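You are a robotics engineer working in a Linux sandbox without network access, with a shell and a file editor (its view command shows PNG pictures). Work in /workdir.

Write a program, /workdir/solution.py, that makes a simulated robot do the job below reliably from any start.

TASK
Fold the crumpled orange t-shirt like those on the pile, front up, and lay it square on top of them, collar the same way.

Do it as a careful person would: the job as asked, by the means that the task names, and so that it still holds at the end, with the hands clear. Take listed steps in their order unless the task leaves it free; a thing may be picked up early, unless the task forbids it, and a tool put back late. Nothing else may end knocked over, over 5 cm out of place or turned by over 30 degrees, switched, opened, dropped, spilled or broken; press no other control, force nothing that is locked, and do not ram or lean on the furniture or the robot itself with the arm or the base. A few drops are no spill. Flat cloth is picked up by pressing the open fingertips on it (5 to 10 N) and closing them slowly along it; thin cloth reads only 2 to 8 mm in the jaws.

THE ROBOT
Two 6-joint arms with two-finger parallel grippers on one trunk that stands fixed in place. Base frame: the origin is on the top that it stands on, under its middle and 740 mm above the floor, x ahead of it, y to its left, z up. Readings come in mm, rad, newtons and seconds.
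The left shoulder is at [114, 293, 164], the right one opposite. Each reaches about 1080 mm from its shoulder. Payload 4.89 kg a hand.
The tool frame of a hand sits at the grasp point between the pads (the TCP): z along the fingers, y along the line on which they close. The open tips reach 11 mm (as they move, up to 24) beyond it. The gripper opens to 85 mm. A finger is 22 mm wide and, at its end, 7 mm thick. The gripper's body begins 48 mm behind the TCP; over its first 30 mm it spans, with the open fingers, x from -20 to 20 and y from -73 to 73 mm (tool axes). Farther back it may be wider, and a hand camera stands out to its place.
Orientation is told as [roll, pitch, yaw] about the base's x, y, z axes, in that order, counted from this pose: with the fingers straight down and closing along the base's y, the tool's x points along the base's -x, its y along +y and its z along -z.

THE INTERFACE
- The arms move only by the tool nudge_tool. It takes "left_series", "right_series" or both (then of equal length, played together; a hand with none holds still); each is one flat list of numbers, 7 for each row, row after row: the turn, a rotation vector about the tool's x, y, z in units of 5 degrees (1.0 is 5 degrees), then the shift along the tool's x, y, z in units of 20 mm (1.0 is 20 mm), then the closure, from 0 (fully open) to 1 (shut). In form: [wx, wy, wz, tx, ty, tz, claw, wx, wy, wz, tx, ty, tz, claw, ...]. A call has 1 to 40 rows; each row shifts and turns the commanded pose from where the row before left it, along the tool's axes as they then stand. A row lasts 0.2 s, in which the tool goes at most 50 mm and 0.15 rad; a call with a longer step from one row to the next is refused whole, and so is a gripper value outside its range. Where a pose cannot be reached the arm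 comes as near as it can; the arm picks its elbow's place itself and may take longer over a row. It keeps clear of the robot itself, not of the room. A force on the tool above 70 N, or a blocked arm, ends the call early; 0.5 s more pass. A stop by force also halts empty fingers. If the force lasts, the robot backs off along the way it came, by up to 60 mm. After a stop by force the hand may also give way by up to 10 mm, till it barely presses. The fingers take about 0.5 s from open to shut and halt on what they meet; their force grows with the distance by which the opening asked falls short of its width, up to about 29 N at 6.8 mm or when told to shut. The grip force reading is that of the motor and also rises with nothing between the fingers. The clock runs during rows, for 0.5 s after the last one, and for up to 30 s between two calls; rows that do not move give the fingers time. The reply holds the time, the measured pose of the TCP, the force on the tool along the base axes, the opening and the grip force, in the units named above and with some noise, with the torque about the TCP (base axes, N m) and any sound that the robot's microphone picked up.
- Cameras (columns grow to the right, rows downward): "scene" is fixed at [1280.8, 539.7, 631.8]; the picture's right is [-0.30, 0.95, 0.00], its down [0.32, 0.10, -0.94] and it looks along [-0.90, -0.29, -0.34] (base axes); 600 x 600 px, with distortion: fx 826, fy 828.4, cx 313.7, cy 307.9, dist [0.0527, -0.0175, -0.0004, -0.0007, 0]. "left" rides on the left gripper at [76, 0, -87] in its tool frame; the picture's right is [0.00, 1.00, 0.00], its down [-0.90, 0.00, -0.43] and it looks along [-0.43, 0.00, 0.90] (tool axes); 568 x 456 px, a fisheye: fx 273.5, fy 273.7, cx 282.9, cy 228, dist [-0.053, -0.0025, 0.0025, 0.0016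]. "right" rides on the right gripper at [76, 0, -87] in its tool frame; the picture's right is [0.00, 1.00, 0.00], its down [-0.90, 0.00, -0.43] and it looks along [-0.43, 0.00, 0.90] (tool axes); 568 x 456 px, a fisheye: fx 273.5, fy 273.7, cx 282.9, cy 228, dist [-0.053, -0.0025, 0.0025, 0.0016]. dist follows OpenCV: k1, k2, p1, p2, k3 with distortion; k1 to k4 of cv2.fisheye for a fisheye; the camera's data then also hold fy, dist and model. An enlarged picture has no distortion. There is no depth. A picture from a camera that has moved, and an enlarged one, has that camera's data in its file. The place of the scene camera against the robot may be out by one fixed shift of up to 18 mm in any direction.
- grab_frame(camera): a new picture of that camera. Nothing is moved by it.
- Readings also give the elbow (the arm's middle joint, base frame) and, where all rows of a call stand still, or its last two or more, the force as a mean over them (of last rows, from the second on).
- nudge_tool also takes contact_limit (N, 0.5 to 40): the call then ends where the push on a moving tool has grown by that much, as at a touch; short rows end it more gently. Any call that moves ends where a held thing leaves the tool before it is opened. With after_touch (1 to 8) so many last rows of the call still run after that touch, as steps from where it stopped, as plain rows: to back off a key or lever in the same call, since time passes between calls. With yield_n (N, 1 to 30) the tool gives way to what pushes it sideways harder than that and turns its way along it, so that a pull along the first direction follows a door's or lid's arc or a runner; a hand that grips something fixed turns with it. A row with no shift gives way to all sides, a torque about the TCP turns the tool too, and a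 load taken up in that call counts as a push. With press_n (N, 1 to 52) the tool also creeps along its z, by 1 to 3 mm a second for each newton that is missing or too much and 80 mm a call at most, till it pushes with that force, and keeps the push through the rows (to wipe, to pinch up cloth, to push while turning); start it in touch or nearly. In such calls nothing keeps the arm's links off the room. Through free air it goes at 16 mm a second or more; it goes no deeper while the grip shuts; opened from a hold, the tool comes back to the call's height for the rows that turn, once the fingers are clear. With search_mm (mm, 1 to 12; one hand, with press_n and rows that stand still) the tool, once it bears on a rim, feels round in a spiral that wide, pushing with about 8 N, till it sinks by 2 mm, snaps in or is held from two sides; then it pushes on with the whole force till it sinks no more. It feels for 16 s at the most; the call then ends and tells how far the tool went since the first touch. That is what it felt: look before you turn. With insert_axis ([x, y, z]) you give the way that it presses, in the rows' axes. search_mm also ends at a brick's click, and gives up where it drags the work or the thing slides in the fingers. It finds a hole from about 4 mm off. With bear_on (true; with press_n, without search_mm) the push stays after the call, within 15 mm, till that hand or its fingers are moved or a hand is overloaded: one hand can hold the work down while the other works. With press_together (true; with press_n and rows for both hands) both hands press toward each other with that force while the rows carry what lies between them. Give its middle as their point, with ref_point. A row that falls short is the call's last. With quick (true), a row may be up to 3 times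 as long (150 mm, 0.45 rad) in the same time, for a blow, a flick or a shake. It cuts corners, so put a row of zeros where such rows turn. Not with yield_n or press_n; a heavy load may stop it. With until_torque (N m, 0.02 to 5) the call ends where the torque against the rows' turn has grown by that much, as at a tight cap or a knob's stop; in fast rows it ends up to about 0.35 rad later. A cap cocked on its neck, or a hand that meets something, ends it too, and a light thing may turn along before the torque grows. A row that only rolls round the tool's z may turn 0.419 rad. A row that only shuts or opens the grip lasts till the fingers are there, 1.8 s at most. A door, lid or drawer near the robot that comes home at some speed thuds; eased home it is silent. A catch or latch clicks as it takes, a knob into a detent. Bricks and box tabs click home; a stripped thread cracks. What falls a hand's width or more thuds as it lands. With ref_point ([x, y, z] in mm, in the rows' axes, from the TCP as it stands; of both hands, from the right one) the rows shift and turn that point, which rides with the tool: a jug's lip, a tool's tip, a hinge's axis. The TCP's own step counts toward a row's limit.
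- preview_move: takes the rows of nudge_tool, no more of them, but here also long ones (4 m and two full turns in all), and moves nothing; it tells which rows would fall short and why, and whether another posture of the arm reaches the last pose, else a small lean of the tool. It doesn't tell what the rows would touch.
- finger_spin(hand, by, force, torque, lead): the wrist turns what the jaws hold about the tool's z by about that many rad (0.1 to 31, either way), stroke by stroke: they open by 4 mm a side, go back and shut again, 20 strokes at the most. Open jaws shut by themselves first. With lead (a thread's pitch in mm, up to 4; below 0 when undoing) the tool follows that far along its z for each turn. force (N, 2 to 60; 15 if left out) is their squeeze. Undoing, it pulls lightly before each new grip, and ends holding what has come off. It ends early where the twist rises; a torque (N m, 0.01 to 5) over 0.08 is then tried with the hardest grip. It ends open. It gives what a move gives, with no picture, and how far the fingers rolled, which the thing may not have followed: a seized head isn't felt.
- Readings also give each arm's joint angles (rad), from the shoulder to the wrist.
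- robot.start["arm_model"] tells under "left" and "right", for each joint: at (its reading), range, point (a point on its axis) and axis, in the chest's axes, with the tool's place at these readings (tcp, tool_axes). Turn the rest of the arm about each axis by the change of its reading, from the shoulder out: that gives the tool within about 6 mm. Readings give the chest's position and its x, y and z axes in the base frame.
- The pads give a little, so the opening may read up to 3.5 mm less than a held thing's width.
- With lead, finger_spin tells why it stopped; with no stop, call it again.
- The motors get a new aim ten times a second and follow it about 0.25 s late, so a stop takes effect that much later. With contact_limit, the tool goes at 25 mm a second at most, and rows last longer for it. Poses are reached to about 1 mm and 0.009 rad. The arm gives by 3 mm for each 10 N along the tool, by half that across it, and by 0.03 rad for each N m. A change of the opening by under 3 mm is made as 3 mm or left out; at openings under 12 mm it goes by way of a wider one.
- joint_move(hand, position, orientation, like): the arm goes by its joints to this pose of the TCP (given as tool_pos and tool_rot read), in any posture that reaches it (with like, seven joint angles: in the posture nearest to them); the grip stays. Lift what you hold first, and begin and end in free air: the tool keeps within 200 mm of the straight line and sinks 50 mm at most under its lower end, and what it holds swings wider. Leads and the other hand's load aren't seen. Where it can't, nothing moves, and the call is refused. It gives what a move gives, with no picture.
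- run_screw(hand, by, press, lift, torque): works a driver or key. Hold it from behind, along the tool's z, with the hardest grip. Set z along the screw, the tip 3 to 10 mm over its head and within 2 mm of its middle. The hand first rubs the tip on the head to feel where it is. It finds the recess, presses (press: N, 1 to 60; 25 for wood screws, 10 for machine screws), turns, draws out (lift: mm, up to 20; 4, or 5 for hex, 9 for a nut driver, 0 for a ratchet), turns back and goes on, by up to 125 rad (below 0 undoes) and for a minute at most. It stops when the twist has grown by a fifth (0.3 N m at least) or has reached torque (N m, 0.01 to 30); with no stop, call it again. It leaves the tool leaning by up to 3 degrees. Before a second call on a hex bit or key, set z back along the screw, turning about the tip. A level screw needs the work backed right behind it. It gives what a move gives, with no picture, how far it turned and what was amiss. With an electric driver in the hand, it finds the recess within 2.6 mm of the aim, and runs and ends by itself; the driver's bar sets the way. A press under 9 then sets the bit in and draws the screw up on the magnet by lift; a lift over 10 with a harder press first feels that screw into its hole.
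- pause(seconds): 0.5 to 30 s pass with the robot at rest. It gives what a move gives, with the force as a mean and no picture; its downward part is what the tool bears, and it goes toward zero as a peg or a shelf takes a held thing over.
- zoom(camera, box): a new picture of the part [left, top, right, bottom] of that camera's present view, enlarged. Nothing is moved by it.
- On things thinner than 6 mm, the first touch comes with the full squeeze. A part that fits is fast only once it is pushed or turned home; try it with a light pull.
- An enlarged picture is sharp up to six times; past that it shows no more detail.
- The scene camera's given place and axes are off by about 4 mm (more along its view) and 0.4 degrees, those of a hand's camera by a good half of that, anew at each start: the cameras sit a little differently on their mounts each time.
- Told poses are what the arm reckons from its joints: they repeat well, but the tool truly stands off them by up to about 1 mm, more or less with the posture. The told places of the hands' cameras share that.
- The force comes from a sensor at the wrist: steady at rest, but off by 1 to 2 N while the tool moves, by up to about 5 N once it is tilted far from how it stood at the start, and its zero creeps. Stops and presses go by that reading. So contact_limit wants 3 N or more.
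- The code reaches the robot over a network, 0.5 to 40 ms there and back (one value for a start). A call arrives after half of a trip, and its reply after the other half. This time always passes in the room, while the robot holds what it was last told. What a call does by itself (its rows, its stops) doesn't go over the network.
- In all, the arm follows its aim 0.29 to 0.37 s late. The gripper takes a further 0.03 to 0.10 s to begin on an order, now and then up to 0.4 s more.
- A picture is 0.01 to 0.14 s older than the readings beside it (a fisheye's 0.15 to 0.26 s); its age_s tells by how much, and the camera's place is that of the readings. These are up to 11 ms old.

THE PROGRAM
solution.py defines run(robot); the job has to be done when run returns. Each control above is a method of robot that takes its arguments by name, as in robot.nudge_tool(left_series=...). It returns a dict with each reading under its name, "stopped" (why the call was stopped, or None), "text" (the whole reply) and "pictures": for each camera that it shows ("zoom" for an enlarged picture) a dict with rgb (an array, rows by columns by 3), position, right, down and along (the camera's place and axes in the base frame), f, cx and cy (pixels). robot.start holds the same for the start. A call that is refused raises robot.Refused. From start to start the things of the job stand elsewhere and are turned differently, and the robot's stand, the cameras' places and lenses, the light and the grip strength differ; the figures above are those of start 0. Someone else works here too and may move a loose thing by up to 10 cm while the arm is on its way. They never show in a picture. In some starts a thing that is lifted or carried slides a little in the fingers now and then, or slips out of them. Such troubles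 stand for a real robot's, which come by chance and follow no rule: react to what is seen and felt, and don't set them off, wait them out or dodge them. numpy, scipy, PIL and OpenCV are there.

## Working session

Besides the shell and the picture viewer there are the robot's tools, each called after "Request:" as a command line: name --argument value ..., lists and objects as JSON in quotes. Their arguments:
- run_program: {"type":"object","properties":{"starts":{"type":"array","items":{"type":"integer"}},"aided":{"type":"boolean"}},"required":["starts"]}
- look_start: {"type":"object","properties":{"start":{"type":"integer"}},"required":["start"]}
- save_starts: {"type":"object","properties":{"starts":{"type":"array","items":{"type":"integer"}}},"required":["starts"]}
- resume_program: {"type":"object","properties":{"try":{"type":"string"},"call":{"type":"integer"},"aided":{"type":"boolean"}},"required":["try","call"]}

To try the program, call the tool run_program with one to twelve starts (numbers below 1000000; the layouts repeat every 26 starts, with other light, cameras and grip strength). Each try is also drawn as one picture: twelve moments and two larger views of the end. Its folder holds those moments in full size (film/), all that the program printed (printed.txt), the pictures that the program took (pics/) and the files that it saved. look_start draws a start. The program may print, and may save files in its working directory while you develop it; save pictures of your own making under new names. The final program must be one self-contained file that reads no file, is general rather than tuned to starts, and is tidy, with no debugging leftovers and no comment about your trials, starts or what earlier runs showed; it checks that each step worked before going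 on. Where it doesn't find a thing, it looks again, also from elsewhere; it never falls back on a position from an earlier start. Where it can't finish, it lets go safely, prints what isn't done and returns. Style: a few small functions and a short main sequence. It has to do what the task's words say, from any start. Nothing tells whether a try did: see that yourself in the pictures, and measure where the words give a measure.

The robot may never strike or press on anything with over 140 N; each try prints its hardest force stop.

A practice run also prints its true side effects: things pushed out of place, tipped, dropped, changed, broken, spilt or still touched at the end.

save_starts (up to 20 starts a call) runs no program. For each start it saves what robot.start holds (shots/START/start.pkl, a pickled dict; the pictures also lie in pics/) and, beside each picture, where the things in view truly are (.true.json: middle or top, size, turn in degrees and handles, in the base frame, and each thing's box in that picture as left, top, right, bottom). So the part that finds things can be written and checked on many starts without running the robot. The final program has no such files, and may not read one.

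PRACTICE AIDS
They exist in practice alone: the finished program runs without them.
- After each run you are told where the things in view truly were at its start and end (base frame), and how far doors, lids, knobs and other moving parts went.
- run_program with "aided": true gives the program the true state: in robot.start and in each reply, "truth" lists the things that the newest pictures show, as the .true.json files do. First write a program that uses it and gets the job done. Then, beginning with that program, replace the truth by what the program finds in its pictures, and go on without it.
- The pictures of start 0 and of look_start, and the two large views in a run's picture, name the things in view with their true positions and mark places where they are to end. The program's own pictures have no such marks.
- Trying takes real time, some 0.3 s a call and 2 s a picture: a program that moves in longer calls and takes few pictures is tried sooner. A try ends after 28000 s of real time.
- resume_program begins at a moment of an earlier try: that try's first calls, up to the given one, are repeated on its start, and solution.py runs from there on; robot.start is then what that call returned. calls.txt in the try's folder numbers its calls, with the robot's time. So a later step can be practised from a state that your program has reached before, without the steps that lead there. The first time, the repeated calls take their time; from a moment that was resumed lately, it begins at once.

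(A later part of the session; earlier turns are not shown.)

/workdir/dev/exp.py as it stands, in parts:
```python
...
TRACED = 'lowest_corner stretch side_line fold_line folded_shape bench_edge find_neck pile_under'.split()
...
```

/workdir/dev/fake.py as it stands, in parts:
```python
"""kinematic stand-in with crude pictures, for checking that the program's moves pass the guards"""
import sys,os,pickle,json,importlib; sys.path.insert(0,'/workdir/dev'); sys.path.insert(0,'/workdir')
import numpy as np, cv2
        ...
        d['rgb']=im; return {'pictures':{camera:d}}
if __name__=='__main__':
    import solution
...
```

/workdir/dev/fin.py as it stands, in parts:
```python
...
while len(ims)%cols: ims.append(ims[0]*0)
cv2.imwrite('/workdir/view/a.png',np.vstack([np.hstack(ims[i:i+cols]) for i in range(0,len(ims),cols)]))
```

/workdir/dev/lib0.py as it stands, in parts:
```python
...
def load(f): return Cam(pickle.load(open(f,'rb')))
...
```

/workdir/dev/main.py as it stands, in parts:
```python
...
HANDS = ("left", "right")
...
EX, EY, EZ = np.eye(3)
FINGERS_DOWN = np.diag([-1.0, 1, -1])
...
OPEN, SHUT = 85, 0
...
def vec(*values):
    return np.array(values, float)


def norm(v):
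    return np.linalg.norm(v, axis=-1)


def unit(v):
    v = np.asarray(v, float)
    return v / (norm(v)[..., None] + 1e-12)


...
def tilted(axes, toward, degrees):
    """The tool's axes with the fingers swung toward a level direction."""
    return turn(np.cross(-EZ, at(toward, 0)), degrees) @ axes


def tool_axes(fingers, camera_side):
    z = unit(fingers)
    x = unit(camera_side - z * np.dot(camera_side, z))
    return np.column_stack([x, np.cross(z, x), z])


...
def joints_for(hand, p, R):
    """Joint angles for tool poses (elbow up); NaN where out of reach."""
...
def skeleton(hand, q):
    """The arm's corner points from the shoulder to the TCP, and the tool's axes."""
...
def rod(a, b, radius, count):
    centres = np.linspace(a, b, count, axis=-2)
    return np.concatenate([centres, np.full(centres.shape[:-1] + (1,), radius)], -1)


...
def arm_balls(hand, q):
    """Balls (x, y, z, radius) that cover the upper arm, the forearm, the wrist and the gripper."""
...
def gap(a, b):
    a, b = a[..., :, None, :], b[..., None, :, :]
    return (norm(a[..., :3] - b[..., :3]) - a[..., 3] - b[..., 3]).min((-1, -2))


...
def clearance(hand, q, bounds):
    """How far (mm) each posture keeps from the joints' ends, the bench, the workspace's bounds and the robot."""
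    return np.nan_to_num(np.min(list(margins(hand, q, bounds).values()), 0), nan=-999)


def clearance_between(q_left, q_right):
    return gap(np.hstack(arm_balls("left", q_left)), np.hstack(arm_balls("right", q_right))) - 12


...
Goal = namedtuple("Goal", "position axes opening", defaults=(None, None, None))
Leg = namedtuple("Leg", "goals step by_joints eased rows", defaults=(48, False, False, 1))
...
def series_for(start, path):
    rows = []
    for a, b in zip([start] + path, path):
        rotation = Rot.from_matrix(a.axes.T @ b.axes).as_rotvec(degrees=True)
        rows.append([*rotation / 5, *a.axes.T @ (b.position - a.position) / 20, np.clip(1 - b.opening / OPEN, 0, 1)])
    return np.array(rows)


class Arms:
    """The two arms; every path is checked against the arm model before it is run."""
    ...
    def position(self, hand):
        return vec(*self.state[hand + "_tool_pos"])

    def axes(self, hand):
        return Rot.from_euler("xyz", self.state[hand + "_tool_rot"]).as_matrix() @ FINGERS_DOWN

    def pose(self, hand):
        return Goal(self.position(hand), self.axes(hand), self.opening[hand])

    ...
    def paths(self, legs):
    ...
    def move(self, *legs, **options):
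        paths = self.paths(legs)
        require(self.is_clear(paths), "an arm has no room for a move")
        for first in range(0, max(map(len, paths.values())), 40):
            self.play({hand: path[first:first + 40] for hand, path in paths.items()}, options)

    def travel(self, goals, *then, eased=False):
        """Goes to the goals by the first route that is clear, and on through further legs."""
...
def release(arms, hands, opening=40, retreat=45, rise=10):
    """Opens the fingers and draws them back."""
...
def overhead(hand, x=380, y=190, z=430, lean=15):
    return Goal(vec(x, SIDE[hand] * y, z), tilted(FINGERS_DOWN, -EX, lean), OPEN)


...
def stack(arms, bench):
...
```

```bash
cd /workdir && grep -n "preview" -B3 -A8 runs/020_start0/solution.py | cut -c1-220 | head -40; head -30 runs/020_start0/log.txt | cut -c1-330; grep -h "would meet\|was blocked" runs/*/log.txt | sed -E 's/.*(out of reach|blocked)//' | sed -E 's/[0-9.]+/N/g' | sort | uniq -c | sort -rn | head
```

```text
1034-    rng = np.random.default_rng(k); arms = Arms(robot); arms.bounds = [-255, 900]; out = []
1035-    def ask(goals, tag):
1036-        series = {h + '_series': series_for(arms.pose(h), [g]).ravel().tolist() for h, g in goals.items()}
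1037:        try: r = robot.r.preview_move(**series); text = r['text']
1038-        except Exception as e: text = 'EXC ' + str(e); r = {}
1039-        if len(out) < 3: _log(list(r), text)
1040-        out.append((tag, {h: tuple(g) for h, g in goals.items()}, text)); pickle.dump(out, open('prev.pkl', 'wb'))
1041-    arms.move(Leg({hand: overhead(hand) for hand in HANDS}, 80))
1042-    t0 = time.time()
1043-    if k in (0, 1, 6):
1044-        arms.travel({'left': Goal(vec(330, 800, 250), axes_of([55, 175, 0])[0], SHUT)})
1045-        arms.travel({'right': Goal(vec(300, 560, 160), axes_of([68, 122, 0])[0], SHUT)})
  #1 mv4 t=1.6 r=2 L[379 190 430] F[-0.2 -0.1 -0.1] w85.2 R[ 380 -190  430] F[-0.9  0.9 -1. ] w85.2 
  !! an arm has no room for a move ('left', 'fore', -2, '7/8', array([330., 800., 250.]), array([-0.9,  0.3,  1.6,  1.2,  2.3, -0.7])) ('between', np.float64(307.0992565760087))
~~~~~~~~~~^^^^^^^^^^^^^^^^^^^^^^^^^^^^^^^^^^^^^^^^^^^^^^^^^^^^^^^^^^^^^^^^^^^^
  File "solution.py", line 507, in travel
    self.move(*next((route for route in routes if self.can(*route)), routes[0]), *then)
    ~~~~~~~~~^^^^^^^^^^^^^^^^^^^^^^^^^^^^^^^^^^^^^^^^^^^^^^^^^^^^^^^^^^^^^^^^^^^^^^^^^^
  File "solution.py", line 497, in move
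    require(self.is_clear(paths), "an arm has no room for a move")
    ~~~~~~~^^^^^^^^^^^^^^^^^^^^^^^^^^^^^^^^^^^^^^^^^^^^^^^^^^^^^^^
  File "solution.py", line 1018, in require
    _require(condition, trouble)
    ~~~~~~~~^^^^^^^^^^^^^^^^^^^^
  File "solution.py", line 36, in require
    raise Setback(trouble)
<run_path>.Setback: an arm has no room for a move

END 1.6
      5 , approached as far as the arm can: row N (row N: the arm would meet the robot's body; short by N
      5 , approached as far as the arm can: row N (row N: the arm would meet the robot's body; short by
      2 ['stopped', 'text', 'right hand would fall short', 'truth', 'pictures'] right hand would fall short: row N (row N: the arm would meet the other arm; short by N mm and N rad; no clear posture reaches the last pose from here)
      2 ['stopped', 'text', 'left hand would fall short', 'right hand would fall short', 'truth', 'pictures'] left hand would fall short: row N (row N: the arm would meet the other arm; short by N mm and N rad; another posture of the arm reaches the last pose)
      2 , approached as far as the arm can: row N (row N: the arm would meet the other arm; short by N
      2  (arm near the other arm); the commanded pose is now the measured one
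      2  (arm near the other arm); the commanded 
      1 right hand would fall short: row N (row N: the arm would meet the other arm; short by N mm and N rad; no clear posture reaches the last pose from here)
      1 right hand would fall short: row N (row N: the arm would meet the other arm; short by N mm and N rad; another posture of the arm reaches the last pose)
      1 ['stopped', 'text', 'left hand would fall short', 'truth', 'pictures'] left hand would fall short: row N (row N: the arm would meet the robot's body; short by N mm and N rad; no clear posture reaches the last pose from here; it does with the tool turned by [N, N, -N] rad about the base axes)
```

```bash
cd /workdir && ls runs/*/prev.pkl; sed -n '1025,1085p' runs/021_start0/solution.py | cut -c1-240; grep "short by" runs/024_start{15,24}/log.txt | cut -c1-400; grep -h "short\|blocked" runs/024_start{15,24,3,16}/printed.txt; tail -3 runs/021_start0/log.txt | cut -c1-200
```

```text
runs/020_start7/prev.pkl
runs/020_start8/prev.pkl
runs/021_start0/prev.pkl
runs/021_start1/prev.pkl
runs/021_start6/prev.pkl
    for n in TRACED: _trace(n, False)
    try: experiment(_spy, int(re.findall(r'start(\d+)', os.getcwd())[0]))
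    except Exception: _log(traceback.format_exc()[-700:])
    _log('END', _spy.st['time'])
STAGES = []; TRACED = []
def axes_of(P):
    tilt, az, spin = np.atleast_2d(P).T.astype(float)
    return (Rot.from_rotvec(np.radians(tilt)[:,None]*np.column_stack([np.sin(np.radians(az)),-np.cos(np.radians(az)),0*az]))*Rot.from_rotvec(np.radians(az+spin-180)[:,None]*EZ)).as_matrix()@FINGERS_DOWN
def experiment(robot, k):
    rng = np.random.default_rng(k); arms = Arms(robot); arms.bounds = [-255, 900]; out = []
    def ask(goals, tag):
        series = {h + '_series': series_for(arms.pose(h), [g]).ravel().tolist() for h, g in goals.items()}
        try: r = robot.r.preview_move(**series); text = r['text']
        except Exception as e: text = 'EXC ' + str(e); r = {}
        if len(out) < 3: _log(list(r), text)
        out.append((tag, {h: tuple(g) for h, g in goals.items()}, text)); pickle.dump(out, open('prev.pkl', 'wb'))
    arms.move(Leg({hand: overhead(hand) for hand in HANDS}, 80))
    t0 = time.time()
    if k in (0, 1, 6):
        arms.travel({'left': Goal(vec(280, 800, 200), axes_of([40, 175, 0])[0], SHUT)})
        arms.travel({'right': Goal(vec(280, 560, 160), axes_of([68, 122, 0])[0], SHUT)})
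        while time.time() - t0 < 200 and len(out) < 600:
            x, y, z = rng.uniform(80, 240), rng.uniform(530, 610), rng.choice([68, 68, 110])
            Pr = np.column_stack([rng.uniform(58, 78, 40), rng.uniform(110, 160, 40), rng.uniform(-40, 40, 40)])
            Pl = vec(rng.uniform(0, 72), rng.uniform(130, 230), rng.uniform(-30, 30)); pr, pl = vec(x, y, z), vec(x + rng.uniform(-30, 10), y + 250, z)
            ql = joints_for('left', pl, axes_of(Pl)); qr = joints_for('right', np.tile(pr, (40, 1)), axes_of(Pr))
            ok = clearance('right', qr, arms.bounds) > 0
            if not ok.any() or clearance('left', ql, arms.bounds)[0] < 5: continue
            g = clearance_between(ql, qr[ok]); i = g.argmax()
            if -25 < g[i] < 45: ask({'left': Goal(pl, axes_of(Pl)[0], SHUT), 'right': Goal(pr, axes_of(Pr[ok][i])[0], SHUT)}, (Pl, Pr[ok][i], g[i]))
    else:
        arms.travel(held_out(arms, 260, 250, 560, 40, 0))
        while time.time() - t0 < 200 and len(out) < 600:
            p = vec(rng.uniform(60, 240), rng.uniform(150, 380), rng.uniform(30, 320)); P = vec(rng.uniform(0, 88), rng.uniform(110, 230), rng.uniform(-180, 180))
            c = clearance('left', joints_for('left', p, axes_of(P)), arms.bounds)[0]
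            if -15 < c < 50: ask({'left': Goal(p, axes_of(P)[0], SHUT)}, (P, c))
runs/024_start15/log.txt:  #75 mv14 t=158.7 r=2600 L[250 853 166] F[1.9 0.4 0.7] w49.9 R[235 594 144] F[-0.1 -1.7 -1.2] w50.4  left hand out of reach, approached as far as the arm can: row 10 (row 10: the arm would meet the other arm; short by 22.
runs/024_start24/log.txt:  #68 mv13 t=134.7 r=2488 L[285 773 196] F[ 0.4 -5.9  0.6] w11.5 R[285 539 183] F[ 0.2  8.5 -3.3] w12.9  right hand out of reach, approached as far as the arm can: row 3 (row 3: the arm would meet the other arm; short by 3.0 
Starting again: an arm fell short
Starting again: an arm fell short
Starting again: a move was stopped: stopped in row 9 (left hand): the arm was blocked (arm near the other arm); the commanded pose is now the measured one
Starting again: a move was stopped: stopped in row 8 (left hand): the arm was blocked (arm near the other arm); the commanded pose is now the measured one
['stopped', 'text', 'right hand would fall short', 'truth', 'pictures'] right hand would fall short: row 1 (row 1: the arm would meet the other arm; short by 39.0 mm and 0.14 rad; no clear posture rea
['stopped', 'text', 'every row is in reach', 'truth', 'pictures'] every row is in reach
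END 7.7
```

```bash
cd /workdir && cat > /tmp/t2.py <<'EOF'
import sys; sys.path.insert(0,'/workdir/dev'); sys.path.insert(0,'/workdir')
import pickle, numpy as np, glob
from main import *
np.set_printoptions(suppress=True,precision=2,linewidth=200)
names=['sh']*4+['up']*9+['el']*3+['fore']*9+['w1']*4+['w2']*3+['tool']*4+['knuck']*4+['cam']+['fing']*2
names=[f'{n}{i-names.index(n)}' for i,n in enumerate(names)]
def pair(ql,qr):
    a,b=np.hstack(arm_balls('left',ql))[0],np.hstack(arm_balls('right',qr))[0]
    D=norm(a[:,None,:3]-b[None,:,:3])-a[:,None,3]-b[None,:,3]-12
    o=np.dstack(np.unravel_index(np.argsort(D,None),D.shape))[0]; seen=[];out=[]
    for i,j in o[:200]:
        k=(names[i][:-1],names[j][:-1])
        if k not in seen: seen.append(k); out.append((names[i],names[j],round(D[i,j])))
    return out[:4]
if __name__=='__main__':
  rows=[]
  for f in glob.glob('/workdir/runs/021_*/prev.pkl'):
    for tag,g,t in pickle.load(open(f,'rb')):
        q={h:joints_for(h,g[h][0],g[h][1]) for h in HANDS}; p=pair(q['left'],q['right'])
        rows.append((p[0][2],p[0][0][:-1],p[0][1][:-1],'other arm' in t,'every' in t))
  print(len(rows))
  import collections
  for k in collections.Counter((r[1],r[2]) for r in rows):
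    R=[r for r in rows if (r[1],r[2])==k]
    print(k,len(R),'hit',sorted(r[0] for r in R if r[3])[-8:],'ok',sorted(r[0] for r in R if r[4])[:8])
  class R: start=pickle.load(open('/workdir/shots/0/start.pkl','rb'))
  a=Arms(R); a.bounds=[-255,900]; a.state=dict(a.state)
  def setto(f):
    d=pickle.load(open(glob.glob(f)[0],'rb'))
    for h in HANDS: a.state[h+'_tool_pos'],a.state[h+'_tool_rot']=d['tcp'][h]
  def show(*legs,**o):
    P=a.paths(legs)
    for i in range(len(P['left'])):
        q={h:joints_for(h,P[h][i].position,P[h][i].axes) for h in HANDS}
        print(i+1,*[(P[h][i].position.astype(int),P[h][i].axes[:,2]) for h in HANDS],pair(q['left'],q['right']))
  a.move=show
  for s in (3,16,2):
    print(s); setto(f'/workdir/runs/024_start{s}/*zoom_lay*'); a.opening=dict(left=0,right=0); release(a,HANDS,60,20,40)
EOF
python /tmp/t2.py | sed 's/array//g'
```

```text
1466
('sh', 'w2') 421 hit [-5, -5, -4, -4, -4, -2, -1, 1] ok [-35, -33, -33, -31, -29, -26, -25, -22]
('sh', 'knuck') 355 hit [2, 2, 2, 3, 4, 5, 5, 7] ok [-35, -34, -27, -26, -12, -5, -5, -4]
('w1', 'knuck') 32 hit [-16, -15, -11, -9, -9, -9, -8, -8] ok [-10, -8, -6, -5, -2, 3, 4, 6]
('sh', 'w1') 215 hit [-5, -5, -5, -5, -3, -2, 1, 8] ok [-35, -30, -22, -17, -13, -10, -6, -6]
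('sh', 'cam') 98 hit [-8, -7, -4, -4, -4, -3, -1, 0] ok [-33, -32, -19, -17, -7, -5, -2, 0]
('sh', 'tool') 269 hit [0, 0, 1, 1, 1, 1, 2, 2] ok [-34, -33, -29, -28, -28, -24, -21, -21]
('up', 'cam') 27 hit [-31, -22, -20, -18, -15, -14, -11, -11] ok [-32, 8, 9, 9, 9, 10, 13, 15]
('w1', 'cam') 15 hit [-23, -13, -13, -10, -10, -8] ok [-7, -2, -1, 6, 7, 9, 11, 13]
('w2', 'knuck') 18 hit [-28, -21, -16, -14, -13, -7] ok [-6, 1, 4, 5, 6, 6, 9, 10]
('w2', 'cam') 11 hit [-19, -18, -16, -12, -3] ok [-4, -2, -1, 1, 16, 25]
('w1', 'fing') 3 hit [-24, -16, -8] ok []
('up', 'w2') 2 hit [-37, -32] ok []
3
1 (([204, 777,  99]), ([-0.64, -0.  , -0.77])) (([205, 550,  91]), ([-0.6 ,  0.73, -0.34])) [('sh3', 'tool2', 15), ('sh2', 'knuck0', 19), ('sh3', 'w21', 24), ('sh3', 'w13', 26)]
2 (([205, 777, 100]), ([-0.64, -0.  , -0.77])) (([206, 549,  91]), ([-0.6 ,  0.73, -0.34])) [('sh3', 'tool2', 15), ('sh2', 'knuck0', 19), ('sh3', 'w21', 25), ('sh3', 'w13', 27)]
3 (([206, 777, 100]), ([-0.64, -0.  , -0.77])) (([206, 548,  92]), ([-0.6 ,  0.73, -0.34])) [('sh3', 'tool2', 15), ('sh2', 'knuck0', 19), ('sh3', 'w21', 25), ('sh3', 'w13', 27)]
4 (([208, 777, 103]), ([-0.64, -0.  , -0.77])) (([208, 546,  93]), ([-0.6 ,  0.73, -0.34])) [('sh3', 'tool2', 15), ('sh3', 'knuck0', 18), ('sh3', 'w21', 27), ('sh3', 'w13', 29)]
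5 (([211, 777, 120]), ([-0.69, -0.  , -0.73])) (([211, 543, 107]), ([-0.62,  0.71, -0.35])) [('sh3', 'knuck0', 13), ('sh3', 'tool2', 20), ('sh3', 'w13', 27), ('sh3', 'w20', 27)]
6 (([214, 777, 137]), ([-0.73, -0.  , -0.69])) (([214, 539, 122]), ([-0.64,  0.69, -0.35])) [('sh3', 'knuck0', 13), ('sh3', 'tool2', 27), ('sh3', 'w13', 29), ('sh3', 'w20', 29)]
7 (([217, 777, 154]), ([-0.77, -0.  , -0.64])) (([217, 536, 137]), ([-0.66,  0.67, -0.35])) [('sh3', 'knuck0', 16), ('sh3', 'tool3', 33), ('up0', 'knuck0', 34), ('sh3', 'w20', 34)]
8 (([229, 777, 184]), ([-0.77, -0.  , -0.64])) (([229, 521, 159]), ([-0.63,  0.66, -0.41])) [('sh3', 'knuck0', 13), ('up1', 'knuck0', 22), ('sh3', 'tool3', 36), ('up1', 'tool3', 44)]
9 (([242, 777, 214]), ([-0.77, -0.  , -0.64])) (([240, 507, 181]), ([-0.6 ,  0.66, -0.46])) [('up1', 'knuck0', 16), ('sh3', 'knuck0', 17), ('up2', 'tool3', 44), ('sh3', 'tool3', 45)]
16
1 (([190, 779,  95]), ([-0.82,  0.01, -0.58])) (([186, 547,  91]), ([-0.65,  0.68, -0.34])) [('sh2', 'knuck0', 15), ('sh3', 'tool1', 16), ('sh3', 'w20', 17), ('sh3', 'w13', 17)]
2 (([191, 779,  96]), ([-0.82,  0.01, -0.58])) (([187, 546,  91]), ([-0.65,  0.68, -0.34])) [('sh2', 'knuck0', 15), ('sh3', 'tool2', 16), ('sh3', 'w13', 17), ('sh3', 'w20', 17)]
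3 (([191, 779,  96]), ([-0.82,  0.01, -0.58])) (([187, 545,  91]), ([-0.65,  0.68, -0.34])) [('sh2', 'knuck0', 15), ('sh3', 'tool2', 16), ('sh3', 'w20', 18), ('sh3', 'w13', 18)]
4 (([194, 779,  98]), ([-0.82,  0.01, -0.58])) (([189, 543,  92]), ([-0.65,  0.68, -0.34])) [('sh2', 'knuck0', 14), ('sh3', 'tool2', 16), ('sh3', 'w20', 19), ('sh3', 'w13', 19)]
5 (([199, 779, 122]), ([-0.86,  0.01, -0.51])) (([194, 538, 115]), ([-0.65,  0.61, -0.45])) [('sh2', 'knuck0', 9), ('sh3', 'w13', 9), ('sh3', 'w20', 9), ('sh3', 'tool2', 25)]
6 (([205, 778, 146]), ([-0.9 ,  0.01, -0.43])) (([198, 534, 137]), ([-0.65,  0.52, -0.55])) [('sh2', 'knuck0', 16), ('up2', 'w13', 22), ('up2', 'w20', 22), ('up1', 'knuck0', 29)]
7 (([222, 778, 173]), ([-0.86,  0.05, -0.5 ])) (([211, 520, 159]), ([-0.65,  0.57, -0.5 ])) [('sh3', 'knuck0', 16), ('up1', 'knuck0', 20), ('up2', 'tool2', 40), ('sh3', 'tool3', 40)]
8 (([238, 778, 199]), ([-0.82,  0.11, -0.57])) (([224, 507, 180]), ([-0.65,  0.61, -0.45])) [('up1', 'knuck0', 16), ('sh3', 'knuck0', 16), ('up2', 'tool3', 43), ('sh3', 'tool3', 45)]
2
1 (([194, 769,  95]), ([-0.82,  0.01, -0.58])) (([188, 548,  90]), ([-0.63,  0.7 , -0.34])) [('sh3', 'tool1', 15), ('sh3', 'w20', 17), ('sh3', 'w13', 17), ('sh2', 'knuck0', 18)]
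2 (([195, 769,  95]), ([-0.82,  0.01, -0.58])) (([189, 547,  90]), ([-0.63,  0.7 , -0.34])) [('sh3', 'tool1', 15), ('sh3', 'w13', 17), ('sh3', 'w20', 17), ('sh2', 'knuck0', 18)]
3 (([196, 769,  96]), ([-0.82,  0.01, -0.58])) (([190, 546,  91]), ([-0.63,  0.7 , -0.34])) [('sh3', 'tool1', 15), ('sh2', 'knuck0', 17), ('sh3', 'w13', 18), ('sh3', 'w20', 18)]
4 (([198, 769,  97]), ([-0.82,  0.01, -0.58])) (([191, 544,  92]), ([-0.63,  0.7 , -0.34])) [('sh3', 'tool1', 16), ('sh2', 'knuck0', 16), ('sh3', 'w20', 19), ('sh3', 'w13', 19)]
5 (([204, 769, 121]), ([-0.87,  0.01, -0.5 ])) (([196, 539, 114]), ([-0.63,  0.63, -0.46])) [('sh3', 'w20', 7), ('sh3', 'w13', 7), ('sh2', 'knuck0', 11), ('sh3', 'tool2', 25)]
6 (([210, 768, 146]), ([-0.91,  0.01, -0.42])) (([200, 534, 137]), ([-0.63,  0.54, -0.56])) [('sh2', 'knuck0', 18), ('up2', 'w13', 20), ('up2', 'w20', 20), ('sh3', 'w20', 28)]
7 (([226, 768, 172]), ([-0.87,  0.05, -0.5 ])) (([213, 520, 158]), ([-0.63,  0.59, -0.51])) [('sh2', 'knuck0', 18), ('up1', 'knuck0', 22), ('up2', 'tool2', 38), ('up2', 'w13', 40)]
8 (([242, 768, 199]), ([-0.82,  0.1 , -0.57])) (([225, 506, 180]), ([-0.63,  0.63, -0.46])) [('up1', 'knuck0', 17), ('sh3', 'knuck0', 17), ('up2', 'tool3', 43), ('sh3', 'tool3', 45)]
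```

```bash
cd /workdir && cp dev/exp.py dev/exp024.py && cat > dev/probe.py <<'EOF'
STAGES = []; TRACED = []
def axes_of(P):
    tilt, az, spin = np.atleast_2d(P).T.astype(float)
    return (Rot.from_rotvec(np.radians(tilt)[:,None]*np.column_stack([np.sin(np.radians(az)),-np.cos(np.radians(az)),0*az]))*Rot.from_rotvec(np.radians(az+spin-180)[:,None]*EZ)).as_matrix()@FINGERS_DOWN
def experiment(robot, k):
    rng = np.random.default_rng(k); arms = Arms(robot); arms.bounds = [-255, 900]; out = []
    arms.move(Leg({hand: overhead(hand) for hand in HANDS}, 80))
    s = (1, -1)[k % 2]
    arms.travel({'left': Goal(vec(360, 800, 220), tool_axes(-EZ, s * EY), SHUT)})
    arms.travel({'right': Goal(vec(360, 500, 200), axes_of([60, 105, 0])[0], SHUT)})
    opening = (0, 55)[k // 2 % 2]
    arms.move(Leg({h: Goal(opening=opening) for h in HANDS}, rows=4))
    t0 = time.time()
    while time.time() - t0 < 240 and len(out) < 500:
        x, y, z = rng.uniform(170, 330), rng.uniform(500, 610), rng.uniform(60, 260)
        pr, pl = vec(x, y, z), vec(x + rng.uniform(-25, 25), y + rng.uniform(220, 280), z + rng.uniform(0, 25))
        Ar = axes_of([rng.uniform(35, 72), rng.uniform(85, 150), rng.uniform(-15, 15)])[0] if rng.random() < 0.6 else tilted(tilted(tool_axes(-EZ, EY), -EX, rng.uniform(-15, 60)), EY, rng.uniform(0, 40))
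        Al = tilted(tilted(tool_axes(-EZ, s * EY), -EX, rng.uniform(-15, 60) * (1 if s > 0 else 0.3)), EY, rng.uniform(-15, 35) * (0.5 if s > 0 else 1))
        ql, qr = joints_for('left', pl, Al), joints_for('right', pr, Ar)
        if clearance('right', qr, arms.bounds)[0] < 5 or clearance('left', ql, arms.bounds)[0] < 5: continue
        g = clearance_between(ql, qr)[0]
        if not -15 < g < 40: continue
        goals = {'left': Goal(pl, Al, opening), 'right': Goal(pr, Ar, opening)}
        series = {h + '_series': series_for(arms.pose(h), [G]).ravel().tolist() for h, G in goals.items()}
        try: text = robot.r.preview_move(**series)['text']
        except Exception as e: text = 'EXC ' + str(e)
        out.append((g, {h: tuple(G) for h, G in goals.items()}, text))
    pickle.dump(out, open('prev.pkl', 'wb'))
EOF
cat dev/main.py dev/hooks.py dev/probe.py > solution.py; sed -i 's/< 240 and/< 2 and/' solution.py; python dev/fake.py 0 1 2 3; cat dev/main.py dev/hooks.py dev/probe.py > solution.py
```

```text
0 410  END 7.8
1 465  END 7.8
2 465  END 7.8
3 465  END 8.0
```

Request:
run_program --starts '[0,1,2,3,8,9,6,7]' --aided true

```text
start 0: the program ran to its end; ended at 19 s after 504 calls; force stops 0; side effects: none; picture: runs/025_start0/film.png
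truly, at the start (base frame, mm): orange t-shirt middle [235.0, 122.0, 41.0], its own corners (two of the hem, then the upper outer ends) [[269.0, 109.0, 2.0], [349.0, 159.0, 2.0], [225.0, 181.0, 1.0], [313.0, -5.0, 1.0]], the middle of its top edge [226.0, 129.0, 3.0], 14% lying open
truly, at the end (base frame, mm): orange t-shirt middle [235.0, 122.0, 41.0], its own corners (two of the hem, then the upper outer ends) [[269.0, 109.0, 2.0], [349.0, 159.0, 2.0], [225.0, 181.0, 1.0], [313.0, -5.0, 1.0]], the middle of its top edge [226.0, 129.0, 3.0], 14% lying open; folded orange t-shirt middle [212.0, 724.0, 29.0], turned 91.0 degrees; folded orange t-shirt middle [194.0, 719.0, 9.0], turned 89.0 degrees

start 1: the program ran to its end; ended at 25 s after 504 calls; force stops 0; side effects: none; picture: runs/025_start1/film.png
truly, at the start (base frame, mm): orange t-shirt middle [245.0, 20.0, 41.0], its own corners (two of the hem, then the upper outer ends) [[281.0, 12.0, 2.0], [353.0, 74.0, 2.0], [227.0, 77.0, 1.0], [342.0, -94.0, 1.0]], the middle of its top edge [236.0, 26.0, 3.0], 14% lying open
truly, at the end (base frame, mm): orange t-shirt middle [245.0, 20.0, 41.0], its own corners (two of the hem, then the upper outer ends) [[281.0, 12.0, 2.0], [353.0, 74.0, 2.0], [227.0, 77.0, 1.0], [342.0, -94.0, 1.0]], the middle of its top edge [236.0, 26.0, 3.0], 14% lying open; folded orange t-shirt middle [262.0, 724.0, 29.0], turned 91.0 degrees; folded orange t-shirt middle [244.0, 719.0, 9.0], turned 89.0 degrees

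start 2: the program ran to its end; ended at 22 s after 504 calls; force stops 0; side effects: none; picture: runs/025_start2/film.png
truly, at the start (base frame, mm): orange t-shirt middle [240.0, 94.0, 41.0], its own corners (two of the hem, then the upper outer ends) [[271.0, 73.0, 2.0], [359.0, 106.0, 2.0], [243.0, 153.0, 1.0], [290.0, -47.0, 1.0]], the middle of its top edge [233.0, 102.0, 3.0], 14% lying open
truly, at the end (base frame, mm): orange t-shirt middle [240.0, 94.0, 41.0], its own corners (two of the hem, then the upper outer ends) [[271.0, 73.0, 2.0], [359.0, 106.0, 2.0], [243.0, 153.0, 1.0], [290.0, -47.0, 1.0]], the middle of its top edge [233.0, 102.0, 3.0], 14% lying open; folded orange t-shirt middle [261.0, 674.0, 29.0], turned 91.0 degrees; folded orange t-shirt middle [244.0, 669.0, 9.0], turned 89.0 degrees

start 3: the program ran to its end; ended at 19 s after 504 calls; force stops 0; side effects: none; picture: runs/025_start3/film.png
truly, at the start (base frame, mm): orange t-shirt middle [200.0, 87.0, 41.0], its own corners (two of the hem, then the upper outer ends) [[233.0, 69.0, 2.0], [317.0, 111.0, 2.0], [197.0, 146.0, 1.0], [264.0, -48.0, 1.0]], the middle of its top edge [192.0, 94.0, 3.0], 14% lying open
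truly, at the end (base frame, mm): orange t-shirt middle [200.0, 87.0, 41.0], its own corners (two of the hem, then the upper outer ends) [[233.0, 69.0, 2.0], [317.0, 111.0, 2.0], [197.0, 146.0, 1.0], [264.0, -48.0, 1.0]], the middle of its top edge [192.0, 94.0, 3.0], 14% lying open; folded orange t-shirt middle [262.0, 674.0, 29.0], turned 91.0 degrees; folded orange t-shirt middle [244.0, 669.0, 9.0], turned 89.0 degrees

start 8: the program ran to its end; ended at 18 s after 504 calls; force stops 0; side effects: none; picture: runs/025_start8/film.png
truly, at the start (base frame, mm): orange t-shirt middle [185.0, 113.0, 41.0], its own corners (two of the hem, then the upper outer ends) [[220.0, 103.0, 2.0], [295.0, 160.0, 2.0], [170.0, 171.0, 1.0], [274.0, -7.0, 1.0]], the middle of its top edge [176.0, 119.0, 3.0], 14% lying open; folded orange t-shirt middle [211.0, 724.0, 29.0], turned 91.0 degrees
truly, at the end (base frame, mm): orange t-shirt middle [185.0, 113.0, 41.0], its own corners (two of the hem, then the upper outer ends) [[220.0, 103.0, 2.0], [295.0, 160.0, 2.0], [170.0, 171.0, 1.0], [274.0, -7.0, 1.0]], the middle of its top edge [176.0, 119.0, 3.0], 14% lying open; folded orange t-shirt middle [211.0, 724.0, 29.0], turned 91.0 degrees; folded orange t-shirt middle [194.0, 719.0, 9.0], turned 89.0 degrees

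start 9: the program ran to its end; ended at 28 s after 504 calls; force stops 0; side effects: none; picture: runs/025_start9/film.png
truly, at the start (base frame, mm): orange t-shirt middle [267.0, 93.0, 41.0], its own corners (two of the hem, then the upper outer ends) [[299.0, 74.0, 2.0], [386.0, 113.0, 2.0], [267.0, 153.0, 1.0], [326.0, -44.0, 1.0]], the middle of its top edge [260.0, 101.0, 3.0], 14% lying open
truly, at the end (base frame, mm): orange t-shirt middle [267.0, 93.0, 41.0], its own corners (two of the hem, then the upper outer ends) [[299.0, 74.0, 2.0], [386.0, 113.0, 2.0], [267.0, 153.0, 1.0], [326.0, -44.0, 1.0]], the middle of its top edge [260.0, 101.0, 3.0], 14% lying open; folded orange t-shirt middle [262.0, 674.0, 29.0], turned 91.0 degrees; folded orange t-shirt middle [244.0, 669.0, 9.0], turned 89.0 degrees

start 6: the program ran to its end; ended at 28 s after 504 calls; force stops 0; side effects: none; picture: runs/025_start6/film.png
truly, at the start (base frame, mm): orange t-shirt middle [183.0, 59.0, 41.0], its own corners (two of the hem, then the upper outer ends) [[220.0, 59.0, 2.0], [276.0, 134.0, 2.0], [153.0, 111.0, 1.0], [301.0, -32.0, 1.0]], the middle of its top edge [173.0, 62.0, 3.0], 14% lying open; folded orange t-shirt middle [212.0, 724.0, 29.0], turned 91.0 degrees; folded orange t-shirt middle [194.0, 719.0, 9.0], turned 89.0 degrees
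truly, at the end (base frame, mm): orange t-shirt middle [183.0, 59.0, 41.0], its own corners (two of the hem, then the upper outer ends) [[220.0, 59.0, 2.0], [276.0, 134.0, 2.0], [153.0, 111.0, 1.0], [301.0, -32.0, 1.0]], the middle of its top edge [173.0, 62.0, 3.0], 14% lying open; folded orange t-shirt middle [212.0, 724.0, 29.0], turned 91.0 degrees; folded orange t-shirt middle [194.0, 719.0, 9.0], turned 89.0 degrees

start 7: the program ran to its end; ended at 19 s after 504 calls; force stops 0; side effects: none; picture: runs/025_start7/film.png
truly, at the start (base frame, mm): orange t-shirt middle [218.0, 92.0, 41.0], its own corners (two of the hem, then the upper outer ends) [[248.0, 70.0, 2.0], [338.0, 98.0, 2.0], [224.0, 151.0, 1.0], [260.0, -51.0, 1.0]], the middle of its top edge [211.0, 101.0, 3.0], 14% lying open
truly, at the end (base frame, mm): orange t-shirt middle [218.0, 92.0, 41.0], its own corners (two of the hem, then the upper outer ends) [[248.0, 70.0, 2.0], [338.0, 98.0, 2.0], [224.0, 151.0, 1.0], [260.0, -51.0, 1.0]], the middle of its top edge [211.0, 101.0, 3.0], 14% lying open; folded orange t-shirt middle [261.0, 674.0, 29.0], turned 91.0 degrees; folded orange t-shirt middle [244.0, 669.0, 9.0], turned 89.0 degrees
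```

```bash
cd /workdir && cat > /tmp/t3.py <<'EOF'
import sys; sys.path.insert(0,'/tmp')
from t2 import *
import collections,re
rows=[]
for f in glob.glob('/workdir/runs/025_*/prev.pkl'):
    for tag,g,t in pickle.load(open(f,'rb')):
        q={h:joints_for(h,g[h][0],g[h][1]) for h in HANDS}; p=pair(q['left'],q['right'])
        rows.append((p[0][2],p[0][0][:-1],p[0][1][:-1],'other arm' in t,'every' in t,g['left'][2],p,t))
print(collections.Counter(re.sub(r'[-0-9.]+','N',r[7])[:150] for r in rows).most_common(8))
for k in sorted(collections.Counter((r[1],r[2],r[5]) for r in rows)):
    R=[r for r in rows if (r[1],r[2],r[5])==k]
    print(k,len(R),'hit',sorted(r[0] for r in R if r[3])[-8:],'ok',sorted(r[0] for r in R if r[4])[:8])
for r in sorted([r for r in rows if r[3]],key=lambda r:-r[0])[:15]: print(r[5],r[6],re.findall(r'(left|right) hand|short by ([\d.]+)',r[7]))
EOF
python /tmp/t3.py
```

```text
[('every row is in reach', 2722), ('right hand would fall short: row N (row N: the arm would meet the other arm; short by N mm and N rad; no clear posture reaches the last pose from here', 626), ('left hand would fall short: row N (row N: the arm would meet the other arm; short by N mm and N rad; another posture of the arm reaches the last pose)', 626), ('right hand would fall short: row N (row N: the arm would meet the other arm; short by N mm and N rad; another posture of the arm reaches the last pose', 25), ('left hand would fall short: row N (row N: joint N at its end (N is at the shoulder); short by N mm and N rad; another posture of the arm reaches the l', 1)]
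('cam', 'cam', 0) 3 hit [] ok [15, 28, 40]
('cam', 'cam', 55) 4 hit [] ok [10, 17, 17, 31]
('sh', 'cam', 0) 4 hit [-15, 1] ok [31, 32]
('sh', 'cam', 55) 7 hit [-11, -9, 6, 16] ok [5, 19, 34]
('sh', 'fing', 55) 1 hit [-1] ok []
('sh', 'knuck', 0) 612 hit [5, 5, 6, 7, 7, 8, 8, 13] ok [-11, -11, -11, -10, -8, -7, -7, -6]
('sh', 'knuck', 55) 581 hit [11, 12, 12, 13, 13, 14, 14, 15] ok [-14, -13, -12, -8, -7, -6, -2, -1]
('sh', 'tool', 0) 72 hit [0, 0, 0, 0, 2, 4, 6, 7] ok [-12, -4, -2, 0, 0, 0, 1, 1]
('sh', 'tool', 55) 68 hit [2, 2, 3, 3, 4, 5, 6, 6] ok [-12, -9, 3, 4, 4, 4, 4, 5]
('sh', 'w1', 0) 167 hit [7, 7, 7, 8, 8, 8, 11, 11] ok [-4, -3, -2, -2, -2, -2, -2, -1]
('sh', 'w1', 55) 166 hit [2, 3, 5, 7, 7, 8, 10, 14] ok [-6, -5, -5, -4, -4, -4, -3, -2]
('sh', 'w2', 0) 189 hit [2, 2, 3, 4, 5, 5, 10, 15] ok [-9, -8, -6, -3, -3, -1, -1, -1]
('sh', 'w2', 55) 196 hit [3, 4, 5, 7, 9, 10, 10, 11] ok [-9, -7, -6, -6, -6, -5, -5, -4]
('up', 'cam', 0) 3 hit [] ok [29, 34, 35]
('up', 'cam', 55) 2 hit [] ok [39, 39]
('up', 'knuck', 0) 112 hit [3, 5, 8, 8, 9, 9, 16, 19] ok [-4, -3, 0, 1, 3, 3, 7, 7]
('up', 'knuck', 55) 118 hit [14, 14, 15, 16, 17, 19, 20, 22] ok [-9, -8, 1, 3, 3, 7, 8, 8]
('up', 'tool', 0) 61 hit [1, 2, 2, 4, 4, 5, 6, 8] ok [-11, -9, -4, -3, -2, -1, 4, 5]
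('up', 'tool', 55) 69 hit [0, 0, 2, 2, 4, 4, 10, 18] ok [-13, -12, -12, -11, -8, -3, 1, 2]
('up', 'w1', 0) 264 hit [9, 10, 11, 11, 12, 13, 13, 14] ok [-14, -13, -13, -13, -13, -12, -12, -11]
('up', 'w1', 55) 264 hit [10, 11, 11, 12, 14, 15, 15, 18] ok [-15, -14, -13, -13, -13, -12, -12, -12]
('up', 'w2', 0) 352 hit [8, 8, 10, 10, 11, 14, 14, 15] ok [-15, -13, -13, -13, -13, -13, -13, -12]
('up', 'w2', 55) 373 hit [14, 15, 15, 15, 15, 16, 17, 19] ok [-14, -14, -13, -13, -13, -13, -13, -12]
('w1', 'cam', 0) 73 hit [] ok [-13, -13, -11, -10, -10, -9, -9, -7]
('w1', 'cam', 55) 59 hit [-15, -15, -13, -10, -9, -9, -6, 5] ok [-15, -8, -8, -6, -5, 0, 0, 0]
('w2', 'cam', 0) 88 hit [-12] ok [-15, -13, -12, -12, -11, -11, -9, -9]
('w2', 'cam', 55) 92 hit [-12, -12, -11, -10, -7, -7, -7, 1] ok [-15, -15, -14, -12, -11, -11, -11, -10]
55 [('up1', 'knuck0', 22), ('sh3', 'knuck0', 25), ('up2', 'tool2', 38), ('sh3', 'tool3', 48)] [('left', ''), ('', '8.0')]
55 [('up1', 'knuck0', 20), ('sh2', 'knuck0', 25), ('up2', 'tool2', 29), ('up2', 'w20', 37)] [('right', ''), ('', '8.0')]
0 [('up1', 'knuck0', 19), ('up4', 'w13', 20), ('up4', 'w20', 20), ('sh3', 'knuck0', 25)] [('left', ''), ('', '8.0')]
55 [('up1', 'w20', 19), ('up1', 'w13', 19), ('sh3', 'w13', 19), ('sh3', 'w20', 19)] [('right', ''), ('', '6.0')]
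55 [('up1', 'knuck0', 19), ('sh3', 'knuck0', 20), ('up2', 'tool2', 33), ('sh3', 'tool3', 33)] [('left', ''), ('', '30.0'), ('right', ''), ('', '27.0')]
55 [('up1', 'w13', 18), ('up1', 'w20', 18), ('sh3', 'w13', 19), ('sh3', 'w20', 19)] [('right', ''), ('', '3.0')]
55 [('up2', 'tool2', 18), ('sh3', 'knuck0', 20), ('up2', 'w20', 20), ('up2', 'w13', 20)] [('left', ''), ('', '25.0')]
55 [('up2', 'w20', 17), ('up2', 'w13', 17), ('sh3', 'w13', 20), ('sh3', 'w20', 20)] [('right', ''), ('', '7.0')]
55 [('up1', 'knuck0', 17), ('sh3', 'knuck0', 19), ('w13', 'cam0', 33), ('w20', 'cam0', 33)] [('right', ''), ('', '9.0')]
0 [('up2', 'knuck0', 16), ('up2', 'tool3', 30), ('up4', 'w13', 34), ('up4', 'w20', 34)] [('left', ''), ('', '4.0')]
55 [('sh3', 'cam0', 16), ('sh3', 'knuck0', 20), ('sh3', 'tool2', 25), ('sh3', 'w13', 28)] [('left', ''), ('', '52.0'), ('right', ''), ('', '57.0')]
55 [('up1', 'knuck0', 16), ('sh3', 'knuck0', 21), ('up3', 'cam0', 25), ('up2', 'tool2', 26)] [('right', ''), ('', '11.0')]
55 [('up2', 'w20', 16), ('up2', 'w13', 16), ('sh3', 'w13', 20), ('sh3', 'w20', 20)] [('right', ''), ('', '6.0')]
0 [('up1', 'w20', 15), ('up1', 'w13', 15), ('sh3', 'w20', 18), ('sh3', 'w13', 18)] [('right', ''), ('', '4.0')]
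55 [('up2', 'w13', 15), ('up2', 'w20', 15), ('sh3', 'w20', 29), ('sh3', 'w13', 29)] [('right', ''), ('', '6.0')]
```

```bash
cd /workdir && cat > /tmp/t4.py <<'EOF'
import sys; sys.path.insert(0,'/tmp')
from t2 import *
from scipy.optimize import minimize
D=[]
for f in glob.glob('/workdir/runs/025_*/prev.pkl')+glob.glob('/workdir/runs/021_*/prev.pkl'):
    for tag,g,t in pickle.load(open(f,'rb')):
        if 'other arm' in t or 'every' in t: D.append((joints_for('left',*g['left'][:2])[0],joints_for('right',*g['right'][:2])[0],'other arm' in t,g['left'][2],'021' in f))
QL,QR,HIT,OP,OLD=[np.array(x) for x in zip(*D)]
g0=clearance_between(QL,QR); k=(g0>-20)&(g0<32); QL,QR,HIT,OP,OLD,g0=[x[k] for x in (QL,QR,HIT,OP,OLD,g0)]
S={'left':skeleton('left',QL),'right':skeleton('right',QR)}
p0=dict(sh_r=66,sh_l=138,fl_r=60,fl_l=90,up_r=48,w1_r=45,w1_b=10,w2_r=45,w2_b=10,w3_r=45,w3_b=10,t_r=42,t_e=100,k_r=24,k_y=48,k_z=62,f_r=20,f_y=30,f_z=30,c_r=32,c_x=86,c_z=105)
def balls(hand,p,far):
    P,R=S[hand]; u=lambda i:unit(P[:,i+1]-P[:,i]); ot=lambda a,b,r,n:rod(P[:,7]+R@vec(*a),P[:,7]+R@vec(*b),r,n)
    A=[rod(P[:,0],P[:,0]+u(0)*p['sh_l'],p['sh_r'],5),rod(P[:,1],P[:,1]+u(1)*p['fl_l'],p['fl_r'],3),rod(P[:,1],P[:,2],p['up_r'],10)]
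    B=[rod(P[:,4]-u(4)*p['w1_b'],P[:,5],p['w1_r'],4),rod(P[:,5]-u(5)*p['w2_b'],P[:,6],p['w2_r'],4),rod(P[:,6]-u(6)*p['w3_b'],P[:,6]+42*u(6),p['w3_r'],2),ot((0,0,-200),(0,0,-p['t_e']),p['t_r'],4),ot((0,-p['k_y'],-p['k_z']),(0,p['k_y'],-p['k_z']),p['k_r'],4),ot((0,-p['f_y'],-p['f_z']),(0,p['f_y'],-p['f_z']),p['f_r'],2),ot((p['c_x'],0,-p['c_z']),(p['c_x'],0,-p['c_z']),p['c_r'],1)]
    return np.hstack(B if far else A+B[:2]+B[-1:]).astype(np.float32)
def G(x):
    p=dict(zip(p0,x)); return gap(balls('left',p,0),balls('right',p,1))-12
x0=np.array(list(p0.values()),float)
def res(x):
    g=G(x); z=np.where(HIT,g,-g)/2.0
    return np.concatenate([np.sqrt(np.minimum(np.logaddexp(0,z),5)+1e-6)*np.where(HIT|(OP>0),1,.6),(x-x0)/12])
r=least_squares(res,x0,diff_step=None,jac=lambda x:(lambda f0:np.column_stack([(res(x+.5*e)-f0)/.5 for e in np.eye(len(x))]))(res(x)),max_nfev=18)
print(dict(zip(p0,np.round(r.x).astype(int).tolist()))); g=G(r.x)
for n,m in (('old',OLD),('shut',~OLD&(OP==0)),('open',OP>0)): print(n,np.sort(g[m&HIT])[-10:].round(),np.sort(g[m&~HIT])[:20].round())
EOF
time python /tmp/t4.py
```

```text
{'sh_r': 73, 'sh_l': 133, 'fl_r': 68, 'fl_l': 63, 'up_r': 35, 'w1_r': 43, 'w1_b': 10, 'w2_r': 42, 'w2_b': 11, 'w3_r': 42, 'w3_b': 10, 't_r': 41, 't_e': 90, 'k_r': 26, 'k_y': 41, 'k_z': 68, 'f_r': 20, 'f_y': 30, 'f_z': 30, 'c_r': 24, 'c_x': 74, 'c_z': 101}
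old [-2. -2. -1. -1. -1. -1. -1. -1. -0.  0.] [-18. -17. -17. -16. -15. -15. -14. -14. -14. -14. -13. -11. -11. -10. -10. -10. -10.  -9.  -9.  -9.]
shut [3. 3. 3. 4. 4. 4. 5. 6. 7. 9.] [-24. -17. -17. -17. -17. -16. -16. -16. -15. -14. -13. -13. -13. -11. -10. -10. -10.  -9.  -9.  -8.]
open [ 5.  5.  6.  6.  6.  7.  8.  9. 11. 15.] [-29. -28. -27. -25. -25. -23. -21. -20. -19. -15. -13. -12. -10.  -8.  -7.  -7.  -7.  -6.  -5.  -5.]
real	0m24.485s
user	0m23.198s
sys	0m2.066s
```

```bash
cd /workdir && cat > /tmp/t5.py <<'EOF'
import sys; sys.path.insert(0,'/tmp')
from t2 import *
D=[]
for f in glob.glob('/workdir/runs/025_*/prev.pkl'):
    for tag,g,t in pickle.load(open(f,'rb')):
        if 'other arm' in t or 'every' in t: D.append((joints_for('left',*g['left'][:2])[0],joints_for('right',*g['right'][:2])[0],'other arm' in t,g['left'][2]))
QL,QR,HIT,OP=[np.array(x) for x in zip(*D)]
P,R=skeleton('left',QL); ac=unit(P[:,1]-P[:,0]); al=unit(P[:,2]-P[:,1]); F=np.stack([ac,np.cross(al,ac),al],-1)
A=arm_balls('left',QL)[0]; B=np.hstack(arm_balls('right',QR))
Dm=(norm(A[:,:,None,:3]-B[:,None,:,:3])-A[:,:,None,3]-B[:,None,:,3]); n=len(A); i,j=np.unravel_index(Dm.reshape(n,-1).argmin(1),Dm.shape[1:]); a,b=A[np.arange(n),i],B[np.arange(n),j]
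s=b[:,:3]+unit(a[:,:3]-b[:,:3])*b[:,3:]; L=np.einsum('ni,nij->nj',s-P[:,0],F)
im=np.zeros((1000,1800,3),np.uint8)+255
for c,(z0,z1) in enumerate([(-99,-10),(-10,20),(20,50),(50,90),(90,160),(160,500)]):
    o=np.array([c%3*600+20,c//3*500+30]); cv2.circle(im,tuple((o+[276,0]).tolist()),96,(0,0,0)); cv2.putText(im,f'{z0}..{z1}',tuple(o.tolist()),0,.6,(0,0,0))
    for v in (50,100): cv2.line(im,tuple((o+[0,2*v]).tolist()),tuple((o+[500,2*v]).tolist()),(200,200,200))
    for l,h,jj in zip(L,HIT,j):
        if z0<l[2]<=z1: cv2.drawMarker(im,tuple((o+2*np.array([l[0],l[1]*np.sign(np.median(L[:,1]))])).astype(int).tolist()),(0,0,255) if h else (0,160,0),0 if names[jj][0]=='k' else 4,5 if names[jj][0]=='k' else 2)
cv2.imwrite('/workdir/view/a.png',im[:820])
EOF
python /tmp/t5.py
```

```text
(no output)
```

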